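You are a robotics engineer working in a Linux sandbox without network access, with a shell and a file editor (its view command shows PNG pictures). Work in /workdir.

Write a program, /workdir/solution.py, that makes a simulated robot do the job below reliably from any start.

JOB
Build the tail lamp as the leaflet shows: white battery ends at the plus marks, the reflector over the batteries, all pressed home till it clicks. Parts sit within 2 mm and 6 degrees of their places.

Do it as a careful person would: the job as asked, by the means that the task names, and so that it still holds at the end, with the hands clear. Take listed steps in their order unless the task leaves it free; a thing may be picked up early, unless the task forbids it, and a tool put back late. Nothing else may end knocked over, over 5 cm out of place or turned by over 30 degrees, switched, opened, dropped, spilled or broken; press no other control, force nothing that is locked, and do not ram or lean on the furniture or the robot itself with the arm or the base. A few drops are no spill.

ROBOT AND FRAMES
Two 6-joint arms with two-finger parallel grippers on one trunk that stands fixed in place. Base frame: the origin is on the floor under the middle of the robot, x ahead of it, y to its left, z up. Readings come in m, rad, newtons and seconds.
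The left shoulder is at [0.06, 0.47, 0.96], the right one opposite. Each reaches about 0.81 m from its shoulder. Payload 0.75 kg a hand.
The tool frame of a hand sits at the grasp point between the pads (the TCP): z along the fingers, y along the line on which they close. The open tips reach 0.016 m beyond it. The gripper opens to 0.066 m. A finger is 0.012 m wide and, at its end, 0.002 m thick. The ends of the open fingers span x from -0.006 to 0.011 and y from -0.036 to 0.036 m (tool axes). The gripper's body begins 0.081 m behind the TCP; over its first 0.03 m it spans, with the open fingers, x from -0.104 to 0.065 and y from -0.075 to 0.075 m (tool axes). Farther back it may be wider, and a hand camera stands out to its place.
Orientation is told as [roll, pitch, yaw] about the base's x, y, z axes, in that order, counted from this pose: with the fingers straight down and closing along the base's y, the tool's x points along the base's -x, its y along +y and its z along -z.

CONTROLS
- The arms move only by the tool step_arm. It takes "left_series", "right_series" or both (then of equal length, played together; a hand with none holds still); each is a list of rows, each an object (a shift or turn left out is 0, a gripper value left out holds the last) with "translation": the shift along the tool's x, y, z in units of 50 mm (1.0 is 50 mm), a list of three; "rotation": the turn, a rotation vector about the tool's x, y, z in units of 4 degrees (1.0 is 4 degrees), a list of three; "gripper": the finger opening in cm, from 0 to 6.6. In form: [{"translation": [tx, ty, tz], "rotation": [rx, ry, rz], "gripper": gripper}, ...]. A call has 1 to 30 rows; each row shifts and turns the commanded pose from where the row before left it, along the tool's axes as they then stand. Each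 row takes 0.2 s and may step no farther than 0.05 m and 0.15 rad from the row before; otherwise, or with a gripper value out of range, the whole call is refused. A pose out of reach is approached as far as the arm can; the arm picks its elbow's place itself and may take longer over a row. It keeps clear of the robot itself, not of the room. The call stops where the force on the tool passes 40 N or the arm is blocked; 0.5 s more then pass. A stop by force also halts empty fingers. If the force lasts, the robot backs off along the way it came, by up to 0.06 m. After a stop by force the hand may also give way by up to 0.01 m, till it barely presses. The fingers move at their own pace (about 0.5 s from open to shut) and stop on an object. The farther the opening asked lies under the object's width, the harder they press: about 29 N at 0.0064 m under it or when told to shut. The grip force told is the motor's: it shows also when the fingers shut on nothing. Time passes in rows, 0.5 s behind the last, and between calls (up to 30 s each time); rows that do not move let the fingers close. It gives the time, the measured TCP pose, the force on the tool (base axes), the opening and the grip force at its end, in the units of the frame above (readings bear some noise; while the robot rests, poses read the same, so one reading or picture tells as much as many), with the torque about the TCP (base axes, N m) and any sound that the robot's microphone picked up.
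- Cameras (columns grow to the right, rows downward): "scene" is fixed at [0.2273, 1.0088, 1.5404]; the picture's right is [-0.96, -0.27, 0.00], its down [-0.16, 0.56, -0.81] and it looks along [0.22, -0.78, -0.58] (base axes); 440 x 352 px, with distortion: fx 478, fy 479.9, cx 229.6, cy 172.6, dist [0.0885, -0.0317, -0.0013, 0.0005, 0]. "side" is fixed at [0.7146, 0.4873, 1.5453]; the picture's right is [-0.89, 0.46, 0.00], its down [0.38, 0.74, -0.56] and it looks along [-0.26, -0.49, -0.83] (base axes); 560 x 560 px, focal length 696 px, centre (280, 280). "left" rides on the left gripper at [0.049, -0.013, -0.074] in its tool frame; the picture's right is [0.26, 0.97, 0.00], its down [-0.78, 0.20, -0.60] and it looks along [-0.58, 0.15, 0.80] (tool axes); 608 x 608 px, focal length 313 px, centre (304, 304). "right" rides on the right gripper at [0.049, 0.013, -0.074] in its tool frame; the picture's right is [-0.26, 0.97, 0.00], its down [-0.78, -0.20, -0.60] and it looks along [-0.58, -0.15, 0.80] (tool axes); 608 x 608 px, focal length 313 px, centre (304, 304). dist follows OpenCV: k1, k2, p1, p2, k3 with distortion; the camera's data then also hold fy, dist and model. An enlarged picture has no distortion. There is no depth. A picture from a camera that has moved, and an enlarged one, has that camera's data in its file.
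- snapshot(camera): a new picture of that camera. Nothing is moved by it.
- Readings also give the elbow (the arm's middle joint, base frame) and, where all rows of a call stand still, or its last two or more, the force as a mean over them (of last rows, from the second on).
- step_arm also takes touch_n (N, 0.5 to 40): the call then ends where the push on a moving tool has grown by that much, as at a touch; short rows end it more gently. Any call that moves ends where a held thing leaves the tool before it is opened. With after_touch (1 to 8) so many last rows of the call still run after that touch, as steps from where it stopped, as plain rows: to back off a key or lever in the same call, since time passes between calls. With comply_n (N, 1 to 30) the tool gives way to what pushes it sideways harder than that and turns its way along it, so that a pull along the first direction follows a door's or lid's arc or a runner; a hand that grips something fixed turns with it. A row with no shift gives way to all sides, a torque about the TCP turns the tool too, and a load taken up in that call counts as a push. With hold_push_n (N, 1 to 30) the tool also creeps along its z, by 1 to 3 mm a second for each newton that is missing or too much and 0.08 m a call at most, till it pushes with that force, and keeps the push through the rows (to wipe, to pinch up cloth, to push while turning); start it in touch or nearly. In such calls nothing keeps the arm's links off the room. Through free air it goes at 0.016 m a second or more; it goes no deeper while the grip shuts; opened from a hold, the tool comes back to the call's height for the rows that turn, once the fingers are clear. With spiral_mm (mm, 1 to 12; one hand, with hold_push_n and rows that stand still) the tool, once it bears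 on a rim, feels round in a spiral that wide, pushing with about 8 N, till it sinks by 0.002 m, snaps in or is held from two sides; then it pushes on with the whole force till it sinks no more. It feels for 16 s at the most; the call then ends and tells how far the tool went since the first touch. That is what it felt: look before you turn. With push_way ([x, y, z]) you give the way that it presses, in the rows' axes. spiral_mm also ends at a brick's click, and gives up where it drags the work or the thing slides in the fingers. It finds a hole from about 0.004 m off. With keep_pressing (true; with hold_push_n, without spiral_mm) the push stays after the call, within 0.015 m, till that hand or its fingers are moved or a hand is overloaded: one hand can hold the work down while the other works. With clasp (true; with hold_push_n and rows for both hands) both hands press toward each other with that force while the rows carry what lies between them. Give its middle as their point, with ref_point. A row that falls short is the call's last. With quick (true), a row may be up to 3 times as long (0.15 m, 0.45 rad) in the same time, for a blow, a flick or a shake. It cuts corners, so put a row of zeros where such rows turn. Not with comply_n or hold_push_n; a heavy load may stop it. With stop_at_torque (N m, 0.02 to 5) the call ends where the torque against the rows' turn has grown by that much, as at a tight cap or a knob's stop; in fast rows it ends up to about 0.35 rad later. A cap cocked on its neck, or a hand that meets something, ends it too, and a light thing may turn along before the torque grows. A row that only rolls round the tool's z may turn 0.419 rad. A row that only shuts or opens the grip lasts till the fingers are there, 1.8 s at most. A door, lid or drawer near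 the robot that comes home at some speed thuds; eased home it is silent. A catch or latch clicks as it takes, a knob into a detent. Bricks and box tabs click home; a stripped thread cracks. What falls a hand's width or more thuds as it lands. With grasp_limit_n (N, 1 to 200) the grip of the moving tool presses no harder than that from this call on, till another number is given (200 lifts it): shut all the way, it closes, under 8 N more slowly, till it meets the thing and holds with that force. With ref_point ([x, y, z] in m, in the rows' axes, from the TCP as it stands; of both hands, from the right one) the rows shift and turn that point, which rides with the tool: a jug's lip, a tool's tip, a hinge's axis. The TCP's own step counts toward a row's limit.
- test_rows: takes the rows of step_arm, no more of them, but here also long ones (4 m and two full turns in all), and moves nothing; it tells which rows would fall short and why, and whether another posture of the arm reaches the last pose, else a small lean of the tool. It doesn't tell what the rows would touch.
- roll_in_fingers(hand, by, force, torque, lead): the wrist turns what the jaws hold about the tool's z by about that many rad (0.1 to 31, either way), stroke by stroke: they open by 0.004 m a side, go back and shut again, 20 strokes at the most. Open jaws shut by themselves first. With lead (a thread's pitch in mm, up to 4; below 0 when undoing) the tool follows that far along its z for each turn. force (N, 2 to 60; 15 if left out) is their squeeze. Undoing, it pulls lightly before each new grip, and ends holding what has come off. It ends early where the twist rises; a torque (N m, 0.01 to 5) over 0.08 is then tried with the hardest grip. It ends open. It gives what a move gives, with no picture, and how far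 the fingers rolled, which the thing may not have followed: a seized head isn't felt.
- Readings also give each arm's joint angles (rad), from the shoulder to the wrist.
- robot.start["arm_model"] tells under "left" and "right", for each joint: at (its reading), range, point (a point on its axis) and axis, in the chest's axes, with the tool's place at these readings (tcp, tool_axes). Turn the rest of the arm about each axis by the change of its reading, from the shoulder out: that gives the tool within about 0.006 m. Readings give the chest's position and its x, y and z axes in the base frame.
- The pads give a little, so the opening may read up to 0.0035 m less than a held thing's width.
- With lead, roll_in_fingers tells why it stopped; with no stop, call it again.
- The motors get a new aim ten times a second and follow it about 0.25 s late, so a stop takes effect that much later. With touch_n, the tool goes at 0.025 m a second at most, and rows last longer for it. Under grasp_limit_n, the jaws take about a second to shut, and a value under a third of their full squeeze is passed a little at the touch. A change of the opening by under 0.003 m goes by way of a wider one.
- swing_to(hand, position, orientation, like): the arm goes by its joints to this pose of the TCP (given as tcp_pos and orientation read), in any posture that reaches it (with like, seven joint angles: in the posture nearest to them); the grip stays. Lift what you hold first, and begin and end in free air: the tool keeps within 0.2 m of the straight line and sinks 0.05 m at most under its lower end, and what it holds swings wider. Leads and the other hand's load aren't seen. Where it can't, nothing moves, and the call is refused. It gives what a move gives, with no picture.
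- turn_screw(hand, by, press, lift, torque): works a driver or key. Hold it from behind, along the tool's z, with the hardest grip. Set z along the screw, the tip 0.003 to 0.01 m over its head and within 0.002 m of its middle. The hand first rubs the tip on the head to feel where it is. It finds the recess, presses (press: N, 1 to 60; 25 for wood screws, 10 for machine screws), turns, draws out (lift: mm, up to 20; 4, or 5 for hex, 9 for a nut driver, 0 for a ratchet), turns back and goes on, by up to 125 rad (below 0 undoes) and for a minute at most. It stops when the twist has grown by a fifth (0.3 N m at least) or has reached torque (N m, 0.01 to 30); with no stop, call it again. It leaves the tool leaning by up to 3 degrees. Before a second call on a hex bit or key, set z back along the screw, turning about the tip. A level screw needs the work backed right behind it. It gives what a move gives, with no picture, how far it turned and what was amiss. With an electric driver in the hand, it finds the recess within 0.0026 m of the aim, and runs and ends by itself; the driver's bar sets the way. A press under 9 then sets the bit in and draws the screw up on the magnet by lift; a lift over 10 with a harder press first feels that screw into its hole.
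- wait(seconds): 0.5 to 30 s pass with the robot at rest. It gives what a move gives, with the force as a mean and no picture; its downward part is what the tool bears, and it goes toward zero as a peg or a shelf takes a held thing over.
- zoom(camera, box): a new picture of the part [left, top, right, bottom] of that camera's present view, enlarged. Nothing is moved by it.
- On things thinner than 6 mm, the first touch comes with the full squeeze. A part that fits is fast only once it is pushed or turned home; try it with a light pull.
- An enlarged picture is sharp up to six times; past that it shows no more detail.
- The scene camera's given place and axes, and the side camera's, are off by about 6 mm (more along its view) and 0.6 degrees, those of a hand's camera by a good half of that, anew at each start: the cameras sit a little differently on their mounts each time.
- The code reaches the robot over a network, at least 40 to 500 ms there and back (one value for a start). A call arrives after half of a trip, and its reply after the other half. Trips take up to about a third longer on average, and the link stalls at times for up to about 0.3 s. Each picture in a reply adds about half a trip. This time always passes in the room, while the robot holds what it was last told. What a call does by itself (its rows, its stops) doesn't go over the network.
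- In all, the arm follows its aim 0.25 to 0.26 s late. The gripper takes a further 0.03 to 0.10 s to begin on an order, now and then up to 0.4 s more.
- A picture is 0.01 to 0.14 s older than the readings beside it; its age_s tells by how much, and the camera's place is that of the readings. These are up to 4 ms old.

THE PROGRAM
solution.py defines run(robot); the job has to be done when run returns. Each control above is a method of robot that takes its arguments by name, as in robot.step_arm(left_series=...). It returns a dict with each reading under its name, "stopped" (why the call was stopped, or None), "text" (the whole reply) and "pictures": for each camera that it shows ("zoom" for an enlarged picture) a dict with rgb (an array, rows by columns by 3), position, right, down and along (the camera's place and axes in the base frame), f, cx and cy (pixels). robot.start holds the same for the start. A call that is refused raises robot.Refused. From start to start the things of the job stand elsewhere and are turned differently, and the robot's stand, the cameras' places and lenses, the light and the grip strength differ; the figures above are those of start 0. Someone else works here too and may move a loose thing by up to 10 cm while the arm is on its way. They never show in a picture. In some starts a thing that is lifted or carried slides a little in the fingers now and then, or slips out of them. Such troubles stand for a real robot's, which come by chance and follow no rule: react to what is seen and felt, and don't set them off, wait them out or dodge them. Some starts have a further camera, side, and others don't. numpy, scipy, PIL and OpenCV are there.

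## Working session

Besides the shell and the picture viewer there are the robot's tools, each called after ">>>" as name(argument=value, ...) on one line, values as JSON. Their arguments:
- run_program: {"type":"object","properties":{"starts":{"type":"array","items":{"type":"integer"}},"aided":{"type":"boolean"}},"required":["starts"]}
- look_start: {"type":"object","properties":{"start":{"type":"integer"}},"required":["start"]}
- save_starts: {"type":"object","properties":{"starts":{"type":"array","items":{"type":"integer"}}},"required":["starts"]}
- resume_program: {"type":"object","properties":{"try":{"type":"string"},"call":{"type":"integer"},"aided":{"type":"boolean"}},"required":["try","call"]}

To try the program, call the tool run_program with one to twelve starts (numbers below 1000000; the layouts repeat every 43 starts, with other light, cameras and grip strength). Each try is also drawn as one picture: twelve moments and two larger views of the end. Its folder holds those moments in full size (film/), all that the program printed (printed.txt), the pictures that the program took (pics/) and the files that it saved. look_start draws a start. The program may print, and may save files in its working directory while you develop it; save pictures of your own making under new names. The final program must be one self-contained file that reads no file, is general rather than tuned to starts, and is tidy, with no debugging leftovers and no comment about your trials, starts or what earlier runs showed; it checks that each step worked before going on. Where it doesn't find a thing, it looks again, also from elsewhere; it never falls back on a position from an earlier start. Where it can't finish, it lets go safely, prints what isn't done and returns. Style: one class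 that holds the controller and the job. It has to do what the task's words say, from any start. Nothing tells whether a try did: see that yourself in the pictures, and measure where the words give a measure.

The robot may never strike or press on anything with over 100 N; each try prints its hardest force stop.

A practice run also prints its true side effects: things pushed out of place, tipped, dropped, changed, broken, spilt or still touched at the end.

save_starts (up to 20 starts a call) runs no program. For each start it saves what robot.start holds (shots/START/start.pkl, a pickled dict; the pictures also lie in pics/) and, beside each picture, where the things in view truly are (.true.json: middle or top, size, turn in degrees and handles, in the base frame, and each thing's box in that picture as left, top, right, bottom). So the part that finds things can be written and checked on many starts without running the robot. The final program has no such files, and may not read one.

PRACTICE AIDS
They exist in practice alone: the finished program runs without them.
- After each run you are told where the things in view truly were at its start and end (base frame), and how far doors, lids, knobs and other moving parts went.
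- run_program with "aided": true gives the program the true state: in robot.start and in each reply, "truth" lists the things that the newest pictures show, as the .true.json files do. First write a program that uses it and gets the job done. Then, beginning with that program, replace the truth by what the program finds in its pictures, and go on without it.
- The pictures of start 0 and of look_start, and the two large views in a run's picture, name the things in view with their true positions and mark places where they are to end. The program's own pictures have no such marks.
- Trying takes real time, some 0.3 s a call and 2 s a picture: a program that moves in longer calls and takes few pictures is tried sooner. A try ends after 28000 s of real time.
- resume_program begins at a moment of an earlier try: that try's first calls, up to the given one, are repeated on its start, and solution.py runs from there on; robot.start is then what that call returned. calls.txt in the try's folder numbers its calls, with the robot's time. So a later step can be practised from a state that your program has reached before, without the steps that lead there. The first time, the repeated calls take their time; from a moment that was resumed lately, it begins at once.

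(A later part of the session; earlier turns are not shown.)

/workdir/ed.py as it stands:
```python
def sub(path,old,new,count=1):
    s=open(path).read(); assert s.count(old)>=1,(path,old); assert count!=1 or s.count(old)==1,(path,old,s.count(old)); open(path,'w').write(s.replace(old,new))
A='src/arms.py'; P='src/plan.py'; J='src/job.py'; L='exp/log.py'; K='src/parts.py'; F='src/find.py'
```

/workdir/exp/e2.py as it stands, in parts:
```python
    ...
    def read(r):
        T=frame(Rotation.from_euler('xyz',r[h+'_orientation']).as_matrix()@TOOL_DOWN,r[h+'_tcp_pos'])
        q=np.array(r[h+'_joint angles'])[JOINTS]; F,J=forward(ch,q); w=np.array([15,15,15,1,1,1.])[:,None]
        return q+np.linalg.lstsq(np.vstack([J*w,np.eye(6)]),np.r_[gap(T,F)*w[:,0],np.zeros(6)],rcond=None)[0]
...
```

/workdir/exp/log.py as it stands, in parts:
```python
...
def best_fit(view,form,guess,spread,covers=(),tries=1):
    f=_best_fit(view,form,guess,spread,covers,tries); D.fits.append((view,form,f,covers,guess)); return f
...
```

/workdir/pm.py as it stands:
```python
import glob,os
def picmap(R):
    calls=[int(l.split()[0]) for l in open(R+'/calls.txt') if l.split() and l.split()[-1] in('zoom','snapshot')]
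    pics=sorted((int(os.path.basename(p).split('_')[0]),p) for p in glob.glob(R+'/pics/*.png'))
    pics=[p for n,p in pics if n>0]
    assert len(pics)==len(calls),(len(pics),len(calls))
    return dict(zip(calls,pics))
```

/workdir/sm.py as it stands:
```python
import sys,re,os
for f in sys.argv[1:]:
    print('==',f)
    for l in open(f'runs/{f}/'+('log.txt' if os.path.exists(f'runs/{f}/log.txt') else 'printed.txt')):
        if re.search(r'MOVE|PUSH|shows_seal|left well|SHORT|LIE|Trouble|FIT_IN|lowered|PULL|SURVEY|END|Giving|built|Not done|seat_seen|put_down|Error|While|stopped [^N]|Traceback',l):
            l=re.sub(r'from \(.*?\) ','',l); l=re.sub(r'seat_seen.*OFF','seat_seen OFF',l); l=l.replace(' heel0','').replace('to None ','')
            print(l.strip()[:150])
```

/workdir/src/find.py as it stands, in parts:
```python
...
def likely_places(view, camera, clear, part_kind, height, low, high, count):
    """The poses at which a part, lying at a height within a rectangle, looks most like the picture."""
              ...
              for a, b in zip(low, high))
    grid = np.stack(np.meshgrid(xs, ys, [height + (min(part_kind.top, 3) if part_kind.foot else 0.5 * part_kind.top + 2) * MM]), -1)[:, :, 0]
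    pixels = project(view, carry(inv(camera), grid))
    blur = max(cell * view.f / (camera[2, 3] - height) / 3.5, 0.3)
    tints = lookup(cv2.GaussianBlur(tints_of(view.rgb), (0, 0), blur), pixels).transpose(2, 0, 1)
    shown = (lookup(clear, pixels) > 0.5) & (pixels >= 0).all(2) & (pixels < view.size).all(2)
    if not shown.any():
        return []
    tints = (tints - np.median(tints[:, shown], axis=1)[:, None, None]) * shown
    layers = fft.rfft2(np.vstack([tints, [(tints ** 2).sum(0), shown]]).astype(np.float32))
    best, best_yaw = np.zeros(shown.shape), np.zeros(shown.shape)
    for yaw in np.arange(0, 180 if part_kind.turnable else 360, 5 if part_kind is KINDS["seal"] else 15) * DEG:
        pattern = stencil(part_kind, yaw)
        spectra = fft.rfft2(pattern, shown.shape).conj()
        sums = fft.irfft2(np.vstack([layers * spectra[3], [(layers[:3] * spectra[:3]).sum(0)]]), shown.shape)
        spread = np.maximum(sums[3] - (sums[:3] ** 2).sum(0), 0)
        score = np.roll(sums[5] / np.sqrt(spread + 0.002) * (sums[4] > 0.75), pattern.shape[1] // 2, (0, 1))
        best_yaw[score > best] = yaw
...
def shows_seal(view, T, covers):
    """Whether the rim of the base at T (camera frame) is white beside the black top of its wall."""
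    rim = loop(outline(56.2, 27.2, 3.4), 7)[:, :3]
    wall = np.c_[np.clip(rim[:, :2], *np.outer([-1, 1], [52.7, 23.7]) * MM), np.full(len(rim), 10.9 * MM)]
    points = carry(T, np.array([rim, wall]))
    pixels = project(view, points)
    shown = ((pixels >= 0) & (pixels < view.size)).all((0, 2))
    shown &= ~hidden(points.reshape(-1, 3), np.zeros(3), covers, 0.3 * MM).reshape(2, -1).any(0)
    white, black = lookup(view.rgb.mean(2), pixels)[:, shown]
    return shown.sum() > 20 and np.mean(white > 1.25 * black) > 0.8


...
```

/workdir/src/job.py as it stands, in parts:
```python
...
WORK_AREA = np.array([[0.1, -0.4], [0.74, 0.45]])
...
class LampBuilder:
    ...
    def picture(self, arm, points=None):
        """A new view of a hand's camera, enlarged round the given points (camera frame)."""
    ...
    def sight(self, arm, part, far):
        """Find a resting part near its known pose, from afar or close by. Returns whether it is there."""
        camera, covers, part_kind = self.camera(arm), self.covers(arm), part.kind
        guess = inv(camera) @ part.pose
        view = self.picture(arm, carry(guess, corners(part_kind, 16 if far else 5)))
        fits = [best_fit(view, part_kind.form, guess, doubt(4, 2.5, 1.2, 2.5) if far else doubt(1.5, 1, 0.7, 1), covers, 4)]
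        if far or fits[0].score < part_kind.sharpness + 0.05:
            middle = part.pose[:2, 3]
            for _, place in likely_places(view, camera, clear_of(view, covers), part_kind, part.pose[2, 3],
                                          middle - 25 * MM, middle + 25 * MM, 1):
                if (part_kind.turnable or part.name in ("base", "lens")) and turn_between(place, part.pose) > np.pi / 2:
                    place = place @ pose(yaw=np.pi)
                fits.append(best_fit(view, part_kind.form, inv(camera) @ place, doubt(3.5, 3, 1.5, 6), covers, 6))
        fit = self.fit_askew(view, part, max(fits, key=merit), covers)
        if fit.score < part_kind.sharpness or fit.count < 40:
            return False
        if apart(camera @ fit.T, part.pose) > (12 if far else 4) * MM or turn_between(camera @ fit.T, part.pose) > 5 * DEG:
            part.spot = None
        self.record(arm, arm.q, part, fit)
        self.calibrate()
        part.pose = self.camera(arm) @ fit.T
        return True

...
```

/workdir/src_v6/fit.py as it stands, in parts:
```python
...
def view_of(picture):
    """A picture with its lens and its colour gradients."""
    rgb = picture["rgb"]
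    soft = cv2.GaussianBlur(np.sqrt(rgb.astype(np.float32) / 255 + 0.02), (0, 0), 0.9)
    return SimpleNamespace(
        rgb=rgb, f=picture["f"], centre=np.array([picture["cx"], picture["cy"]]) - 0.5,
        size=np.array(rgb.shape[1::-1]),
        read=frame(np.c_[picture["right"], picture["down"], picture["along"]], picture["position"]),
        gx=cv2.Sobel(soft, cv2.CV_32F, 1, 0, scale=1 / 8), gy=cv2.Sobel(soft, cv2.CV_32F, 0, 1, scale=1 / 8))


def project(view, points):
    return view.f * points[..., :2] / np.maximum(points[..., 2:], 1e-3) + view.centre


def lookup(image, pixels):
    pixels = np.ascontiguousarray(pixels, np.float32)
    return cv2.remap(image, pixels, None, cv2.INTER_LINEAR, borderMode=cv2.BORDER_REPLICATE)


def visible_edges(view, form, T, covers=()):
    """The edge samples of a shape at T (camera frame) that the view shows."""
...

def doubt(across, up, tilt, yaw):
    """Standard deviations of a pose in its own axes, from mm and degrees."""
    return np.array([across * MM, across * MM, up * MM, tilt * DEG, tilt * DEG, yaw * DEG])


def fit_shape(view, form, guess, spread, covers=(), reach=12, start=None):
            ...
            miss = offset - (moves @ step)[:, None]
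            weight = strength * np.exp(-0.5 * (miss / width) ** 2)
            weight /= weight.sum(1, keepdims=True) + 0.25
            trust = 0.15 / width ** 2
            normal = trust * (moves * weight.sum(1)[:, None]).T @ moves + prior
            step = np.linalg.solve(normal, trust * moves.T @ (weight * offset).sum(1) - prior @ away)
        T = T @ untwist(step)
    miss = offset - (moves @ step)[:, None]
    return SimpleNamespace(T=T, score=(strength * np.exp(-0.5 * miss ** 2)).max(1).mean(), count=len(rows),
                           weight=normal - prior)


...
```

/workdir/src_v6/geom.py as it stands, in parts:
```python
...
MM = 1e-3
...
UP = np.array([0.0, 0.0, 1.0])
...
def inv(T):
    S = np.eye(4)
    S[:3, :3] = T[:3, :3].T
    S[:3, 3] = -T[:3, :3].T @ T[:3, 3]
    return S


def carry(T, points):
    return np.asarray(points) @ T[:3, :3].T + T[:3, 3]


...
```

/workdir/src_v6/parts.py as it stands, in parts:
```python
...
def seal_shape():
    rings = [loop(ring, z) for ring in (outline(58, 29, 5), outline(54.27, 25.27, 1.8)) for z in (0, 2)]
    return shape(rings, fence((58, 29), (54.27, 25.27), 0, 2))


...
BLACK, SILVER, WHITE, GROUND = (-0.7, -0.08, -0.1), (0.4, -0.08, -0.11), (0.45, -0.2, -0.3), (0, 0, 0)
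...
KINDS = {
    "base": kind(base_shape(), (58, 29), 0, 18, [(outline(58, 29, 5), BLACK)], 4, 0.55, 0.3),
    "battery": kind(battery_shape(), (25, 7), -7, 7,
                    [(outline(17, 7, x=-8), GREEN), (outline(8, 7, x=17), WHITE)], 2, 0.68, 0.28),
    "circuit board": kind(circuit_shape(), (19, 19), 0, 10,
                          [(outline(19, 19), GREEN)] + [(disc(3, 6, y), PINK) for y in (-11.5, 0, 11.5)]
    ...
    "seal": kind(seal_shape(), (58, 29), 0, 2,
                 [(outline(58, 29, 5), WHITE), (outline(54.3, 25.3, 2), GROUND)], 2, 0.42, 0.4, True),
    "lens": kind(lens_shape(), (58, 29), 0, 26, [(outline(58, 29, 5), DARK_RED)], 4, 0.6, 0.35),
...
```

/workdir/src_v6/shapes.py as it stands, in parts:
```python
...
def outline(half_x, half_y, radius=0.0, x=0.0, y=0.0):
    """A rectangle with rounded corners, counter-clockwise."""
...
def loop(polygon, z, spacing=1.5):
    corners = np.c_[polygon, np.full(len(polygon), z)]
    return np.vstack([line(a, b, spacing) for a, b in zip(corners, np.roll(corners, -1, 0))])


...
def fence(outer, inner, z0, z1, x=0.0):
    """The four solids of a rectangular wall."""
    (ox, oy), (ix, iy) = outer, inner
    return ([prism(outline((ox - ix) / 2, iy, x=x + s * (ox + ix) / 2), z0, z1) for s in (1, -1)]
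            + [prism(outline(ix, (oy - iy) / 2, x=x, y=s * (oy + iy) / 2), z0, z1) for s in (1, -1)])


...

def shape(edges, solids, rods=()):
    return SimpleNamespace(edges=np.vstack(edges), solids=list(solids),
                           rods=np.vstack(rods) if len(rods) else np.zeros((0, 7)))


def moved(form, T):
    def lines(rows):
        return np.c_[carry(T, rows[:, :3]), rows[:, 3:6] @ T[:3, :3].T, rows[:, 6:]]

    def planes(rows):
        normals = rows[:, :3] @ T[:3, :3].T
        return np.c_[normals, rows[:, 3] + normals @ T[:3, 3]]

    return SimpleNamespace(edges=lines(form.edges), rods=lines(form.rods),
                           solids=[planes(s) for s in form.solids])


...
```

View /workdir/v/a.png

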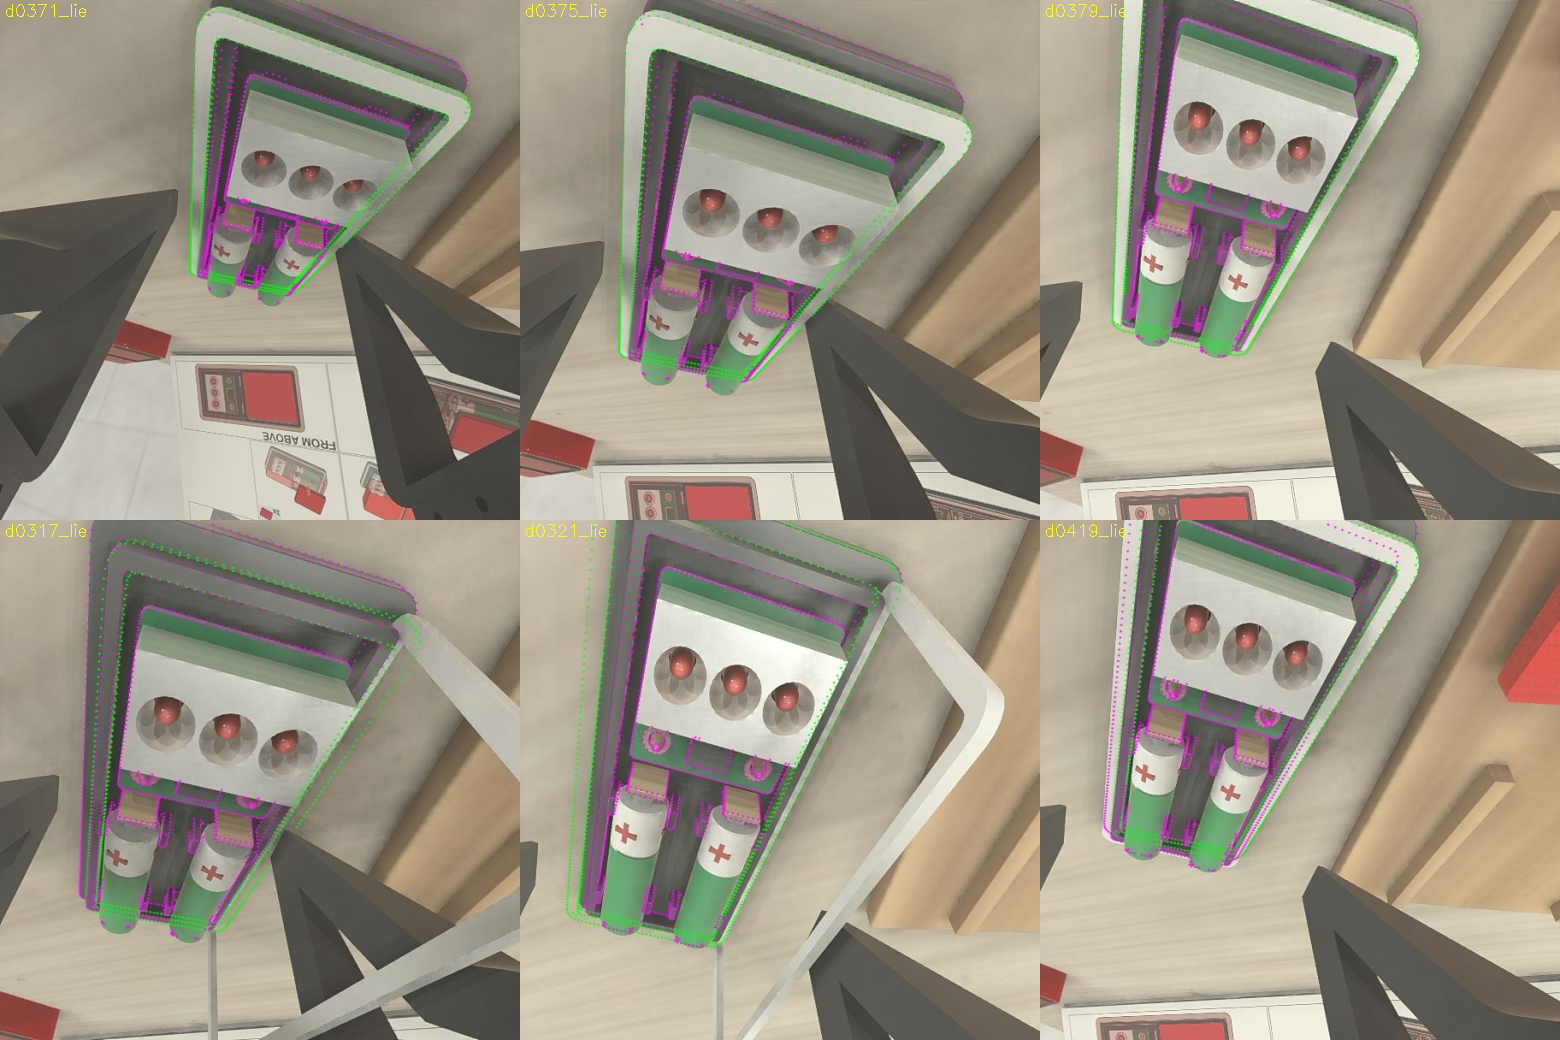

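```bash
cd /workdir && sed -n '/^ 356   lowered/,/^ 383  FIT/p' runs/027_start20/log.txt | cut -c1-150; python3 sm.py 027_start22 027_start23 | grep -vE "lowered|FIT_IN None" | cut -c1-130; grep -B6 "PUSH True" runs/027_start2[23]/log.txt | grep -E "tip|home" | grep -v LIE | cut -c1-120
```

```text
 356   lowered [-2.3 -0.3  6.9]
 358    grip 64.0 -> 63.9
 359       tip [319.5  -4.  744.6] F [-6.  10.6  3.1]
 359    home True 1 [   3.5    2.4   -0.3 -177.3   -0.2    0.2] q3 1.09
 360       tip [315.3  -5.6 742. ] F [ 0.3 -1.1 -1.2]
 360      shove [ 3.5 11.4  3.5 -6.6  3.5 -0.6] from [-3.5 -2.4  7.3] to [ 0.  -5.1  4.8]
 361   LIE seal [-1.5  3.2  8.3 -0.3 -3.8 -0.4] tip [0.9 2.2 4.3] 0.39 0.32 (314 -4 737.7 -122°)
 362       tip [315.3  -4.9 771.7] F [ 3.2 -5.2 -3.5]
 364       tip [353.5  59.8 742. ] F [-2.8  2.2  2.8]
 365    home True 1 [-0.1  0.6 -0.6 -0.3  0.2  0.1] q3 1.37
 366       tip [348.   54.6 740.4] F [ 4.5 -9.6 -5.2]
 366   PUSH True -1.0
 367       tip [347.9  55.7 761.2] F [ 4.3 -5.4 -4.4]
 369   seat_seen 0.38/1113[-0.9  0.9 -0.2 -0.  -0.5  0. ] 0.62/284[-0.7  0.6  3.9 -0.2 -2.4 -0. ] 0.75/402[-1.1  0.6  0.9 -0.2 -2.8 -0.1] 0.75/403[-1.
 370   LIE seal [-1.1  0.6  4.1 -0.2 -2.8 -0.1] tip [ 0.5 -3.2 50.9] 0.57 0.40 (313 -6 737.4 -122°)
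 372       tip [314.8  -6.4 744.7] F [ 1.3 -1.4  1.5]
 373       tip [315.3  -8.5 743.6] F [ 3.2 -4.6 -1.8]
 373      shove [  0.9 -10.5   0.9   7.5   0.9   1.5] from [-0.9  1.5  7.3] to [0.6 3.  6.2]
 374   LIE seal [-1.1  0.4  4.6  1.8 -2.7 -0.1] tip [1.3 3.7 6.2] 0.50 0.35 (313 -5 737.4 -122°)
 375       tip [314.8  -9.8 774.3] F [ 3.8 -8.4 -3.4]
 377       tip [353.9  57.7 740.2] F [1.  0.6 2. ]
 378       tip [348.3  51.9 740.5] F [ 5.2 -9.2 -4.2]
 378   PUSH True -1.0
 379       tip [348.6  51.1 760.9] F [ 3.2 -5.6 -5. ]
 381   shows_seal True
 381   seat_seen 0.38/1114[-1.7  0.5 -0.   0.3 -0.   0.4] 0.70/234[ 0.3  0.5  1.  -0.5  0.2 -0. ] 0.70/234[ 0.3  0.5 -2.1 -0.5  0.2 -0. ] 0.69/234[ 0.
 382       tip [308.4  -7.2 806.5] F [ 0.9  0.1 -3.7]
 383  FIT_IN None seated True clock 918.4
== 027_start22
47 SURVEY base(615 -210 738.6 -88°) battery(367 -204 755.4 71°) battery(324 -189 756.2 -109°) circuit board(404 52 755.5 -78°) mir
47 MOVE base right x53 yaw-90 lean16 w2 to (322 -14 738.4 -80°) clock 87.4
Trouble: the base is not in the fingers.
[call 57 heard None stopped stopped in row 2 (right hand): the held thing left the tool; the commanded pose is now the measured on
59 MOVE base right x30 yaw0 lean24 w58 to (322 -14 739.5 -80°) clock 132.8
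72  put_down (322 -14 739.5 -80°)
83 MOVE battery right x0 yaw180 lean-0 w14 clock 192.9
114 MOVE battery right x0 yaw0 lean-0 w14 clock 272.2
142 MOVE circuit board left x0 yaw180 lean8 w38 clock 332.0
178   left well 0.48/907[ 3.2  0.4 -0.1 -0.  -0.2  0.2]
178 MOVE mirror block right x0 yaw-90 lean-8 w22 clock 407.7
207   seat_seen OFF [-0.4  0.5  0.1  0.  -0.  -0.1]
212   seat_seen OFF [-0.4  0.5  0.1  0.  -0.  -0.1]
212 MOVE seal left x0 yaw180 lean16 w58 clock 486.2
238   LIE seal [ 1.9  2.7  6.6 -6.2 -2.9  0.3] tip [-0.8  4.8  7.8] 0.48 0.36 (316 -19 737.0 -82°)
242   PUSH True -1.0
245   seat_seen OFF None
246   LIE seal [ 0.2  2.3  4.  -6.8  0.3  0.1] tip [-0.6  1.9 52.4] 0.65 0.46 (316 -21 736.9 -81°)
250   LIE seal [ 0.6  3.4 -1.  -6.5 -0.1  0.1] tip [-1.   3.   6.4] 0.41 0.34 (317 -22 737.0 -81°)
253   shows_seal True
253   seat_seen OFF [ 0.2  0.3  0.4  0.1  0.1 -0. ]
255 MOVE lens right x0 yaw0 lean-0 w58 clock 593.3
[call 270 heard None stopped stopped in row 13 (right hand): the held thing left the tool; the commanded pose is now the measured 
270  FIT_IN raised seated False clock 637.0
Trouble: the lens is not in the fingers.
291 SURVEY lens(466 -138 736.6 -93°) table 737.2 clock 681.0
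291 MOVE lens right x0 yaw0 lean8 w58 clock 681.0
317   LIE lens [-2.9  0.2  2.2 -0.1 -1.1 -0.4] tip [-0.4  0.5 25.2] 0.64 0.42 (312 -22 737.7 -81°)
324   PUSH True -1.0
327   LIE lens [ 0.2  0.6  1.3 -0.1  0.  -0.2] tip [ 0.7 -1.4 51.1] 0.61 0.49 (313 -26 737.8 -80°)
330   LIE lens [ 0.2  0.7  1.3 -0.1  0.  -0.3] tip [-1.1  1.  22.6] 0.64 0.44 (313 -26 737.8 -80°)
336 MOVE reflector right x0 yaw0 lean8 w44 clock 792.0
The lamp is built.
369 END clock 859.1
== 027_start23
62 SURVEY base(559 -29 738.9 148°) battery(474 -172 756.1 94°) battery(429 -175 756.8 -86°) circuit board(347 76 756.3 -106°) mirr
62 MOVE base left x30 yaw0 lean40 w58 to (322 -122 738.9 100°) clock 106.4
Trouble: the fingers didn't get round the base.
77 MOVE base left x30 yaw0 lean32 w58 to (322 -107 736.4 100°) clock 165.5
89  put_down (322 -107 736.4 100°)
101 MOVE battery right x0 yaw180 lean-0 w14 clock 222.1
131 MOVE battery right x0 yaw180 lean-0 w14 clock 293.1
160 MOVE circuit board right x0 yaw0 lean16 w38 clock 359.5
189   left well 0.52/1315[ 1.   0.  -0.3 -0.  -0.1  0. ]
189 MOVE mirror block left x0 yaw0 lean16 w37 clock 432.9
220   seat_seen OFF [ 0.5  0.2  0.1 -0.   0.1 -0.2]
225   seat_seen OFF [ 0.5  0.3  0.2 -0.   0.1 -0.1]
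225 MOVE seal right x0 yaw180 lean16 w58 clock 517.7
257   LIE seal [-3.7 -0.2  4.1 -0.4 -3.  -0.2] tip [-1.4  0.   7.1] 0.45 0.41 (322 -109 738.2 97°)
261   PUSH True -1.0
264   shows_seal True
264   seat_seen OFF [ 0.4 -0.1  0.2 -0.1 -0.  -0. ]
268 PULL lens right x0 yaw120 lean28 w0 (622 -170 737.0 88°) (564 -185 737.3 88°)
278 MOVE lens right x0 yaw180 lean16 w58 clock 650.2
301   LIE lens [-1.6 -0.8  2.2  0.2 -1.2  0.1] tip [ 2.  -1.4 22.5] 0.59 0.29 (325 -109 738.1 96°)
306   PUSH True -1.0
309   LIE lens [ 0.7  0.   1.5  0.2  0.  -0.3] tip [-0.3  0.3 52.7] 0.60 0.30 (326 -105 738.1 96°)
312   LIE lens [ 0.8 -0.1  1.5  0.1  0.  -0.2] tip [ 0.6  0.2 20.4] 0.56 0.30 (326 -105 738.0 96°)
318 MOVE reflector right x0 yaw180 lean-0 w44 clock 741.1
The lamp is built.
347 END clock 801.8
runs/027_start22/log.txt- 237       tip [320.3 -17.2 744.8] F [-1.   0.7 -0.7]
runs/027_start22/log.txt- 239       tip [320.9 -17.  773.8] F [ 3.6 -6.  -4.2]
runs/027_start22/log.txt- 241       tip [303.2  59.1 738.7] F [-3.5  4.6  5.6]
runs/027_start22/log.txt- 242       tip [305.4  47.8 741.4] F [ 4.  -8.6 -4.6]
runs/027_start22/log.txt- 318       tip [312.1 -22.7 791.2] F [-0.5 -0.9 -5.9]
runs/027_start22/log.txt- 320       tip [301.4  55.3 763.2] F [ 0.  -3.1  2.5]
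runs/027_start22/log.txt- 323    home True 3 [-0.2 -0.5 -0.4 -0.1  0.1  0. ] q3 0.92
runs/027_start22/log.txt- 324       tip [301.9  45.  764.2] F [ -5.6 -14.    1.8]
runs/027_start23/log.txt- 256       tip [ 322.1 -110.3  745.3] F [ 2.2 -0.3 -1.3]
runs/027_start23/log.txt- 258       tip [ 322.2 -108.9  774.3] F [ 1.8  2.2 -4.5]
runs/027_start23/log.txt- 260       tip [ 333.  -183.3  741.1] F [-5.5 -4.4  3. ]
runs/027_start23/log.txt- 261       tip [ 329.4 -176.1  741.7] F [ 5.4  5.3 -3.8]
runs/027_start23/log.txt- 302       tip [ 325.8 -107.   788.4] F [-0.6  0.4 -4. ]
runs/027_start23/log.txt- 304       tip [ 332.4 -185.4  759.5] F [ 1.1 -0.2  3.1]
runs/027_start23/log.txt- 305    home True 1 [-0.1 -0.2  0.8  0.3  0.1 -0.1] q3 1.95
runs/027_start23/log.txt- 306       tip [ 331.1 -176.   763.6] F [ 5.1  5.7 -3.4]
```

```bash
cd /workdir && cat > t18.py <<'E'
import sys,json,glob
sys.path.insert(0,'src')
from job import *
import find
from pm import picmap
from PIL import Image
np.set_printoptions(precision=2,suppress=True,linewidth=200)
def load(p):
    d=json.load(open(p[:-4]+'.json')); d['rgb']=np.array(Image.open(p).convert('RGB'))
    return d
src=open('src/find.py').read()
ns={}
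exec(src.replace("    tints = (tints - np.median(tints[:, shown], axis=1)[:, None, None]) * shown\n",
"""    if RIDGE:
        ridge = cv2.morphologyEx(np.ascontiguousarray(tints[0]), cv2.MORPH_TOPHAT, np.ones((RIDGE, RIDGE), np.uint8))
        tints = np.minimum(ridge, CAP) / CAP * np.multiply(WHITE, [0.6, 1, 1])[:, None, None]
    tints = (tints - np.median(tints[:, shown], axis=1)[:, None, None]) * shown
"""),ns)
for R,lo,hi,true in [('027_start21',427,455,(447,29)),('027_start21',329,346,(431,38)),('027_start20',312,334,(378,109)),('027_start21',0,40,(528,125)),('026_start15',0,40,(433,135))]:
    m=picmap('runs/'+R)
    for n,p in m.items():
        if lo<=n<=hi and 'zoom' not in p:
            d=load(p); v=view_of(d); out=''
            for ridge,cap in((0,0),(5,0.08),(5,0.15),(4,0.1)):
                ns['RIDGE']=ridge; ns['CAP']=cap
                r=ns['likely_places'](v,v.read,np.ones(v.rgb.shape[:2],np.float32),ns['KINDS']['seal'],0.745,*WORK_AREA,3)
                out+=' | '+' '.join('%.2f%s'%(s,'*' if np.hypot(*(T[:2,3]*1000-true))<35 else ' ') for s,T in r)
            print(R,n,out)
E
python3 t18.py
```

```text
027_start21 429  | 0.24  0.18  0.17  | 0.41  0.38* 0.36  | 0.41* 0.38  0.32  | 0.40  0.37  0.36 
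027_start21 431  | 0.31* 0.25  0.20  | 0.63* 0.35  0.34  | 0.66* 0.36  0.36  | 0.44* 0.34  0.33 
027_start21 433  | 0.23  0.17  0.17  | 0.39  0.38  0.34  | 0.35  0.34  0.32  | 0.39  0.36  0.33 
027_start21 436  | 0.16  0.15  0.15  | 0.43  0.36  0.35  | 0.33* 0.31  0.30  | 0.36  0.36  0.35 
027_start21 438  | 0.24* 0.20  0.19  | 0.47* 0.47  0.37  | 0.49* 0.40  0.34  | 0.38  0.37* 0.36 
027_start21 440  | 0.19  0.17  0.16  | 0.48  0.42  0.40  | 0.45  0.39  0.39  | 0.41  0.37  0.34 
027_start21 442  | 0.15  0.15  0.15  | 0.36  0.35  0.33  | 0.35  0.31  0.27  | 0.48  0.38  0.34 
027_start21 444  | 0.22* 0.20  0.17  | 0.39  0.37  0.36* | 0.38  0.37* 0.32  | 0.46  0.46  0.34 
027_start21 446  | 0.17  0.16  0.16  | 0.44  0.42  0.35  | 0.41  0.40  0.35  | 0.49  0.37  0.35 
027_start21 448  | 0.25* 0.20  0.18  | 0.50  0.50* 0.40  | 0.54* 0.47  0.38  | 0.40* 0.39  0.35 
027_start21 451  | 0.31* 0.20  0.19  | 0.66* 0.37  0.37  | 0.67* 0.39  0.38  | 0.40  0.39  0.38*
027_start21 453  | 0.34* 0.19  0.18  | 0.69* 0.41  0.41  | 0.71* 0.43  0.42  | 0.45* 0.42  0.35 
027_start21 455  | 0.21  0.19* 0.16  | 0.40  0.38  0.35* | 0.42  0.38* 0.35  | 0.37  0.33  0.33 
027_start21 334  | 0.24  0.20  0.19  | 0.42* 0.40  0.34  | 0.46* 0.34  0.32  | 0.39  0.37  0.37 
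027_start21 336  | 0.28* 0.25  0.24  | 0.44* 0.34  0.34  | 0.48* 0.37  0.36  | 0.35  0.33  0.33 
027_start21 338  | 0.23  0.17  0.16  | 0.39  0.36  0.34  | 0.35  0.32  0.32  | 0.38  0.36  0.33 
027_start21 341  | 0.19  0.16  0.16  | 0.41  0.36  0.33  | 0.33* 0.32  0.30  | 0.37  0.35  0.33 
027_start21 343  | 0.22* 0.18* 0.17  | 0.46  0.38  0.36  | 0.40  0.36* 0.34  | 0.37  0.37  0.36 
027_start21 346  | 0.19  0.17  0.16  | 0.43  0.41  0.40  | 0.41  0.39  0.38  | 0.38  0.38  0.34 
027_start20 316  | 0.52* 0.30  0.27  | 0.78* 0.45  0.42  | 0.80* 0.43  0.41  | 0.62* 0.41  0.40 
027_start20 320  | 0.53* 0.31  0.30  | 0.71* 0.46  0.40  | 0.73* 0.43  0.40  | 0.62* 0.39  0.38 
027_start20 325  | 0.17  0.16  0.16  | 0.43  0.38  0.38  | 0.38  0.34  0.33  | 0.41  0.38  0.36 
027_start20 328  | 0.55* 0.28  0.28  | 0.75* 0.40  0.38  | 0.81* 0.43  0.41  | 0.53* 0.40  0.37 
027_start20 331  | 0.55* 0.30* 0.27  | 0.79* 0.44  0.38* | 0.83* 0.45  0.40* | 0.58* 0.39  0.38 
027_start20 334  | 0.19  0.18  0.17  | 0.37  0.31  0.30  | 0.35  0.30  0.30  | 0.44  0.39  0.37 
027_start21 3  | 0.48* 0.31  0.26  | 0.61* 0.39  0.37* | 0.65* 0.37* 0.36  | 0.48* 0.40  0.38 
027_start21 14  | 0.71* 0.38  0.37* | 0.70* 0.37* 0.37  | 0.74* 0.38* 0.38  | 0.57* 0.34* 0.34 
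027_start21 22  | 0.63* 0.37* 0.37  | 0.58* 0.36  0.34  | 0.65* 0.37  0.36* | 0.50* 0.34* 0.33 
027_start21 29  | 0.18  0.17  0.17  | 0.43  0.38  0.38  | 0.33  0.31  0.31  | 0.41  0.41  0.36 
027_start21 40  | 0.27* 0.19  0.18  | 0.41  0.40  0.38* | 0.43  0.38* 0.36  | 0.37  0.36* 0.35 
026_start15 3  | 0.53  0.34  0.34* | 0.55  0.35  0.33  | 0.58  0.37  0.35  | 0.43* 0.36  0.36 
026_start15 17  | 0.55* 0.34* 0.32  | 0.56* 0.39  0.38  | 0.61* 0.38  0.37  | 0.43* 0.31  0.30 
026_start15 24  | 0.57* 0.33  0.31  | 0.49* 0.34  0.34  | 0.58* 0.38  0.35  | 0.34  0.30  0.29 
026_start15 29  | 0.66* 0.35  0.24  | 0.68* 0.46  0.38  | 0.74* 0.47  0.39  | 0.57* 0.41  0.39 
026_start15 37  | 0.74* 0.38  0.36  | 0.64* 0.41  0.38  | 0.72* 0.39  0.38  | 0.54* 0.39  0.39 
```

```bash
cd /workdir && cat > e3.py <<'E'
from ed import *
S='src/shapes.py'; T='src/fit.py'
sub(F,'''    tints = (tints - np.median(tints[:, shown], axis=1)[:, None, None]) * shown
''','''    if part_kind is KINDS["seal"]:  # a thin bright line, whatever lies on either side of it
        ridge = cv2.morphologyEx(np.ascontiguousarray(tints[0]), cv2.MORPH_TOPHAT, np.ones((5, 5), np.uint8))
        tints = np.minimum(ridge / 0.15, 1) * np.multiply(WHITE, [0.6, 1, 1])[:, None, None]
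    tints = (tints - np.median(tints[:, shown], axis=1)[:, None, None]) * shown
''')
sub(K,"(outline(54.3, 25.3, 2), GROUND)], 2, 0.42, 0.4, True)","(outline(54.3, 25.3, 2), GROUND)], 2, 0.5, 0.4, True)")
sub(S,'''def shape(edges, solids, rods=()):
    return SimpleNamespace(edges=np.vstack(edges), solids=list(solids),
''','''def shape(edges, solids, rods=(), white=None):
    return SimpleNamespace(edges=np.vstack(edges), solids=list(solids), white=white,
''')
sub(S,"return SimpleNamespace(edges=lines(form.edges), rods=lines(form.rods),\n","return SimpleNamespace(edges=lines(form.edges), rods=lines(form.rods), white=None,\n")
sub(K,"return shape(rings, fence((58, 29), (54.27, 25.27), 0, 2))","return shape(rings, fence((58, 29), (54.27, 25.27), 0, 2), white=loop(outline(56.2, 27.2, 3.4), 2))")
sub(T,'''        size=np.array(rgb.shape[1::-1]),
''','''        size=np.array(rgb.shape[1::-1]), bright=np.float32(grey > 0.8 * np.percentile(grey[::4, ::4], 70)),
''')
sub(T,'''    rgb = picture["rgb"]
''','''    rgb, grey = picture["rgb"], picture["rgb"].mean(2)
''')
sub(T,'''def doubt(across''','''def whiteness(view, form, T, covers):
    """From 0 to 1, how far the picture is bright where a shape is white."""
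    rows = [] if form.white is None else visible_edges(view, shape([form.white], []), T, covers)[0]
    if not len(rows):
        return 1.0
    return np.clip((lookup(view.bright, project(view, carry(T, rows[:, :3]))[None]).mean() - 0.35) / 0.4, 0, 1)


def doubt(across''')
sub(T,'''    return SimpleNamespace(T=T, score=(strength * np.exp(-0.5 * miss ** 2)).max(1).mean(), count=len(rows),
                           weight=normal - prior)''','''    score = (strength * np.exp(-0.5 * miss ** 2)).max(1).mean() * whiteness(view, form, T, covers)
    return SimpleNamespace(T=T, score=score, count=len(rows), weight=normal - prior)''')
sub(F,'''    rim = loop(outline(56.2, 27.2, 3.4), 7)[:, :3]
''','''    rim = KINDS["seal"].form.white[:, :3] + 5 * MM * UP
''')
E
python3 e3.py && cat > t18.py <<'E'
import sys,json,glob,re
sys.path.insert(0,'src')
from job import *
from pm import picmap
from PIL import Image
from multiprocessing import Pool
def load(p):
    d=json.load(open(p[:-4]+'.json')); d['rgb']=np.array(Image.open(p).convert('RGB'))
    return d
def one(R):
    l=[l for l in open(R+'/log.txt') if 'SURVEY' in l][0]
    hi=int(l.split()[0]); true=np.array([float(x) for x in re.search(r'seal\((\S+) (\S+)',l).groups()])
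    out=''
    for n,p in picmap(R).items():
        if n<=hi and 'zoom' not in p:
            v=view_of(load(p))
            r=likely_places(v,v.read,np.ones(v.rgb.shape[:2],np.float32),KINDS['seal'],0.758,*WORK_AREA,2)
            out+=' | '+' '.join('%.2f%s'%(s,'*' if np.hypot(*(T[:2,3]*1000-true))<55 else ' ') for s,T in r)
    return R[5:]+out
for o in Pool(4).map(one,sorted(glob.glob('runs/02[67]_start*'))): print(o)
E
python3 t18.py; nproc
```

```text
026_start0 | 0.72* 0.38  | 0.68* 0.35* | 0.62* 0.40  | 0.40  0.36* | 0.48* 0.40  | 0.48  0.47 
026_start1 | 0.61* 0.37  | 0.67* 0.37  | 0.68* 0.36* | 0.39  0.35  | 0.38  0.37* | 0.39  0.31 
026_start13 | 0.82* 0.40  | 0.77* 0.40  | 0.39  0.38  | 0.38  0.35  | 0.41  0.34  | 0.42  0.36 
026_start14 | 0.82* 0.41  | 0.77* 0.39  | 0.70* 0.37* | 0.42  0.41  | 0.39  0.34  | 0.34  0.33 
026_start15 | 0.69* 0.37* | 0.69* 0.38  | 0.59* 0.37  | 0.67* 0.40  | 0.58* 0.42  | 0.36  0.32 
026_start16 | 0.69* 0.35* | 0.68* 0.39  | 0.35  0.34  | 0.42  0.39  | 0.48  0.44  | 0.48  0.47 
026_start17 | 0.72* 0.39* | 0.66* 0.43  | 0.37  0.35  | 0.58* 0.39  | 0.42  0.36  | 0.43  0.43 
026_start18 | 0.66* 0.37* | 0.68* 0.39  | 0.36  0.33  | 0.67* 0.39* | 0.77* 0.38* | 0.40  0.33 
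026_start19 | 0.74* 0.40  | 0.81* 0.39* | 0.37* 0.34  | 0.43* 0.40  | 0.65* 0.38  | 0.40  0.36 
026_start2 | 0.78* 0.38  | 0.78* 0.37* | 0.75* 0.39  | 0.42  0.41  | 0.40  0.40  | 0.36  0.32 
026_start6 | 0.69* 0.41  | 0.72* 0.40  | 0.76* 0.41  | 0.37  0.36* | 0.42  0.37  | 0.44  0.42 
026_start9 | 0.60* 0.36  | 0.71* 0.44  | 0.78* 0.44  | 0.43  0.36  | 0.47  0.36  | 0.50  0.41 
027_start20 | 0.57* 0.39  | 0.65* 0.40  | 0.59* 0.38* | 0.31  0.30  | 0.33  0.33  | 0.33  0.31 
027_start21 | 0.65* 0.38* | 0.74* 0.38* | 0.72* 0.38  | 0.32  0.32  | 0.39* 0.38* | 0.54* 0.37*
027_start22 | 0.41* 0.38  | 0.81* 0.42  | 0.79* 0.40* | 0.43  0.41* | 0.68* 0.40* | 0.76* 0.38*
027_start23 | 0.61* 0.44  | 0.73* 0.36* | 0.37  0.34  | 0.51* 0.37  | 0.54* 0.35  | 0.38  0.34 
2
```

```bash
cd /workdir && cat > t19.py <<'E'
import sys,json,glob,re
sys.path.insert(0,'src')
from job import *
from pm import picmap
from PIL import Image
np.set_printoptions(precision=1,suppress=True,linewidth=200)
def load(p):
    d=json.load(open(p[:-4]+'.json')); d['rgb']=np.array(Image.open(p).convert('RGB'))
    return d
K=KINDS['seal']
for R,ns in [('027_start21',[431,451,453,378,390,418,320,419]),('027_start20',[369,381]),('027_start22',[245,253]),('026_start15',[284,289]),('026_start14',[218])]:
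    m=picmap('runs/'+R)
    for n in ns:
        v=view_of(load(m[n]))
        r=likely_places(v,v.read,np.ones(v.rgb.shape[:2],np.float32),K,0.748,*WORK_AREA,1)
        s,T=r[0]
        f=best_fit(v,K.form,inv(v.read)@T,doubt(6,10,4,6),(),5)
        g=best_fit(v,K.form,f.T,doubt(3,5,10,5),(),24)
        print(R,n,'%.2f'%s,'%.2f/%d w%.2f'%(f.score,f.count,whiteness(v,K.form,f.T,())),'%.2f/%d w%.2f'%(g.score,g.count,whiteness(v,K.form,g.T,())),(v.read@g.T)[:3,3]*1000)
E
python3 t19.py
```

```text
027_start21 431 0.76 0.81/742 w1.00 0.81/742 w1.00 [432.5  12.2 754.9]
027_start21 451 0.62 0.74/672 w1.00 0.74/672 w1.00 [432.6   6.2 746.2]
027_start21 453 0.68 0.81/744 w1.00 0.81/744 w1.00 [435.3  15.1 749.7]
027_start21 378 0.46 0.45/592 w1.00 0.48/590 w1.00 [464.3  22.  750.9]
027_start21 390 0.51 0.47/601 w1.00 0.51/598 w1.00 [458.3  24.7 750.8]
027_start21 418 0.45 0.50/573 w1.00 0.50/574 w1.00 [448.8  29.7 751.2]
027_start21 320 0.22 0.14/535 w0.91 0.16/529 w0.91 [548.3  69.1 734. ]
027_start21 419 0.45 0.43/544 w1.00 0.51/577 w1.00 [449.1  29.8 751.2]
027_start20 369 0.61 0.39/704 w1.00 0.57/683 w1.00 [310.1   5.5 749.1]
027_start20 381 0.50 0.44/670 w1.00 0.45/672 w1.00 [308.    3.6 748.6]
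027_start22 245 0.47 0.66/663 w1.00 0.66/663 w1.00 [314.2 -21.4 747.3]
027_start22 253 0.43 0.40/585 w1.00 0.41/622 w1.00 [312.6 -21.6 746.5]
026_start15 284 0.28 0.09/671 w0.34 0.11/669 w0.42 [271.5 -39.2 744.4]
026_start15 289 0.34 0.14/634 w0.43 0.16/632 w0.46 [290.  -11.  755.9]
026_start14 218 0.48 0.48/672 w1.00 0.48/672 w1.00 [415.7 349.1 747.8]
```

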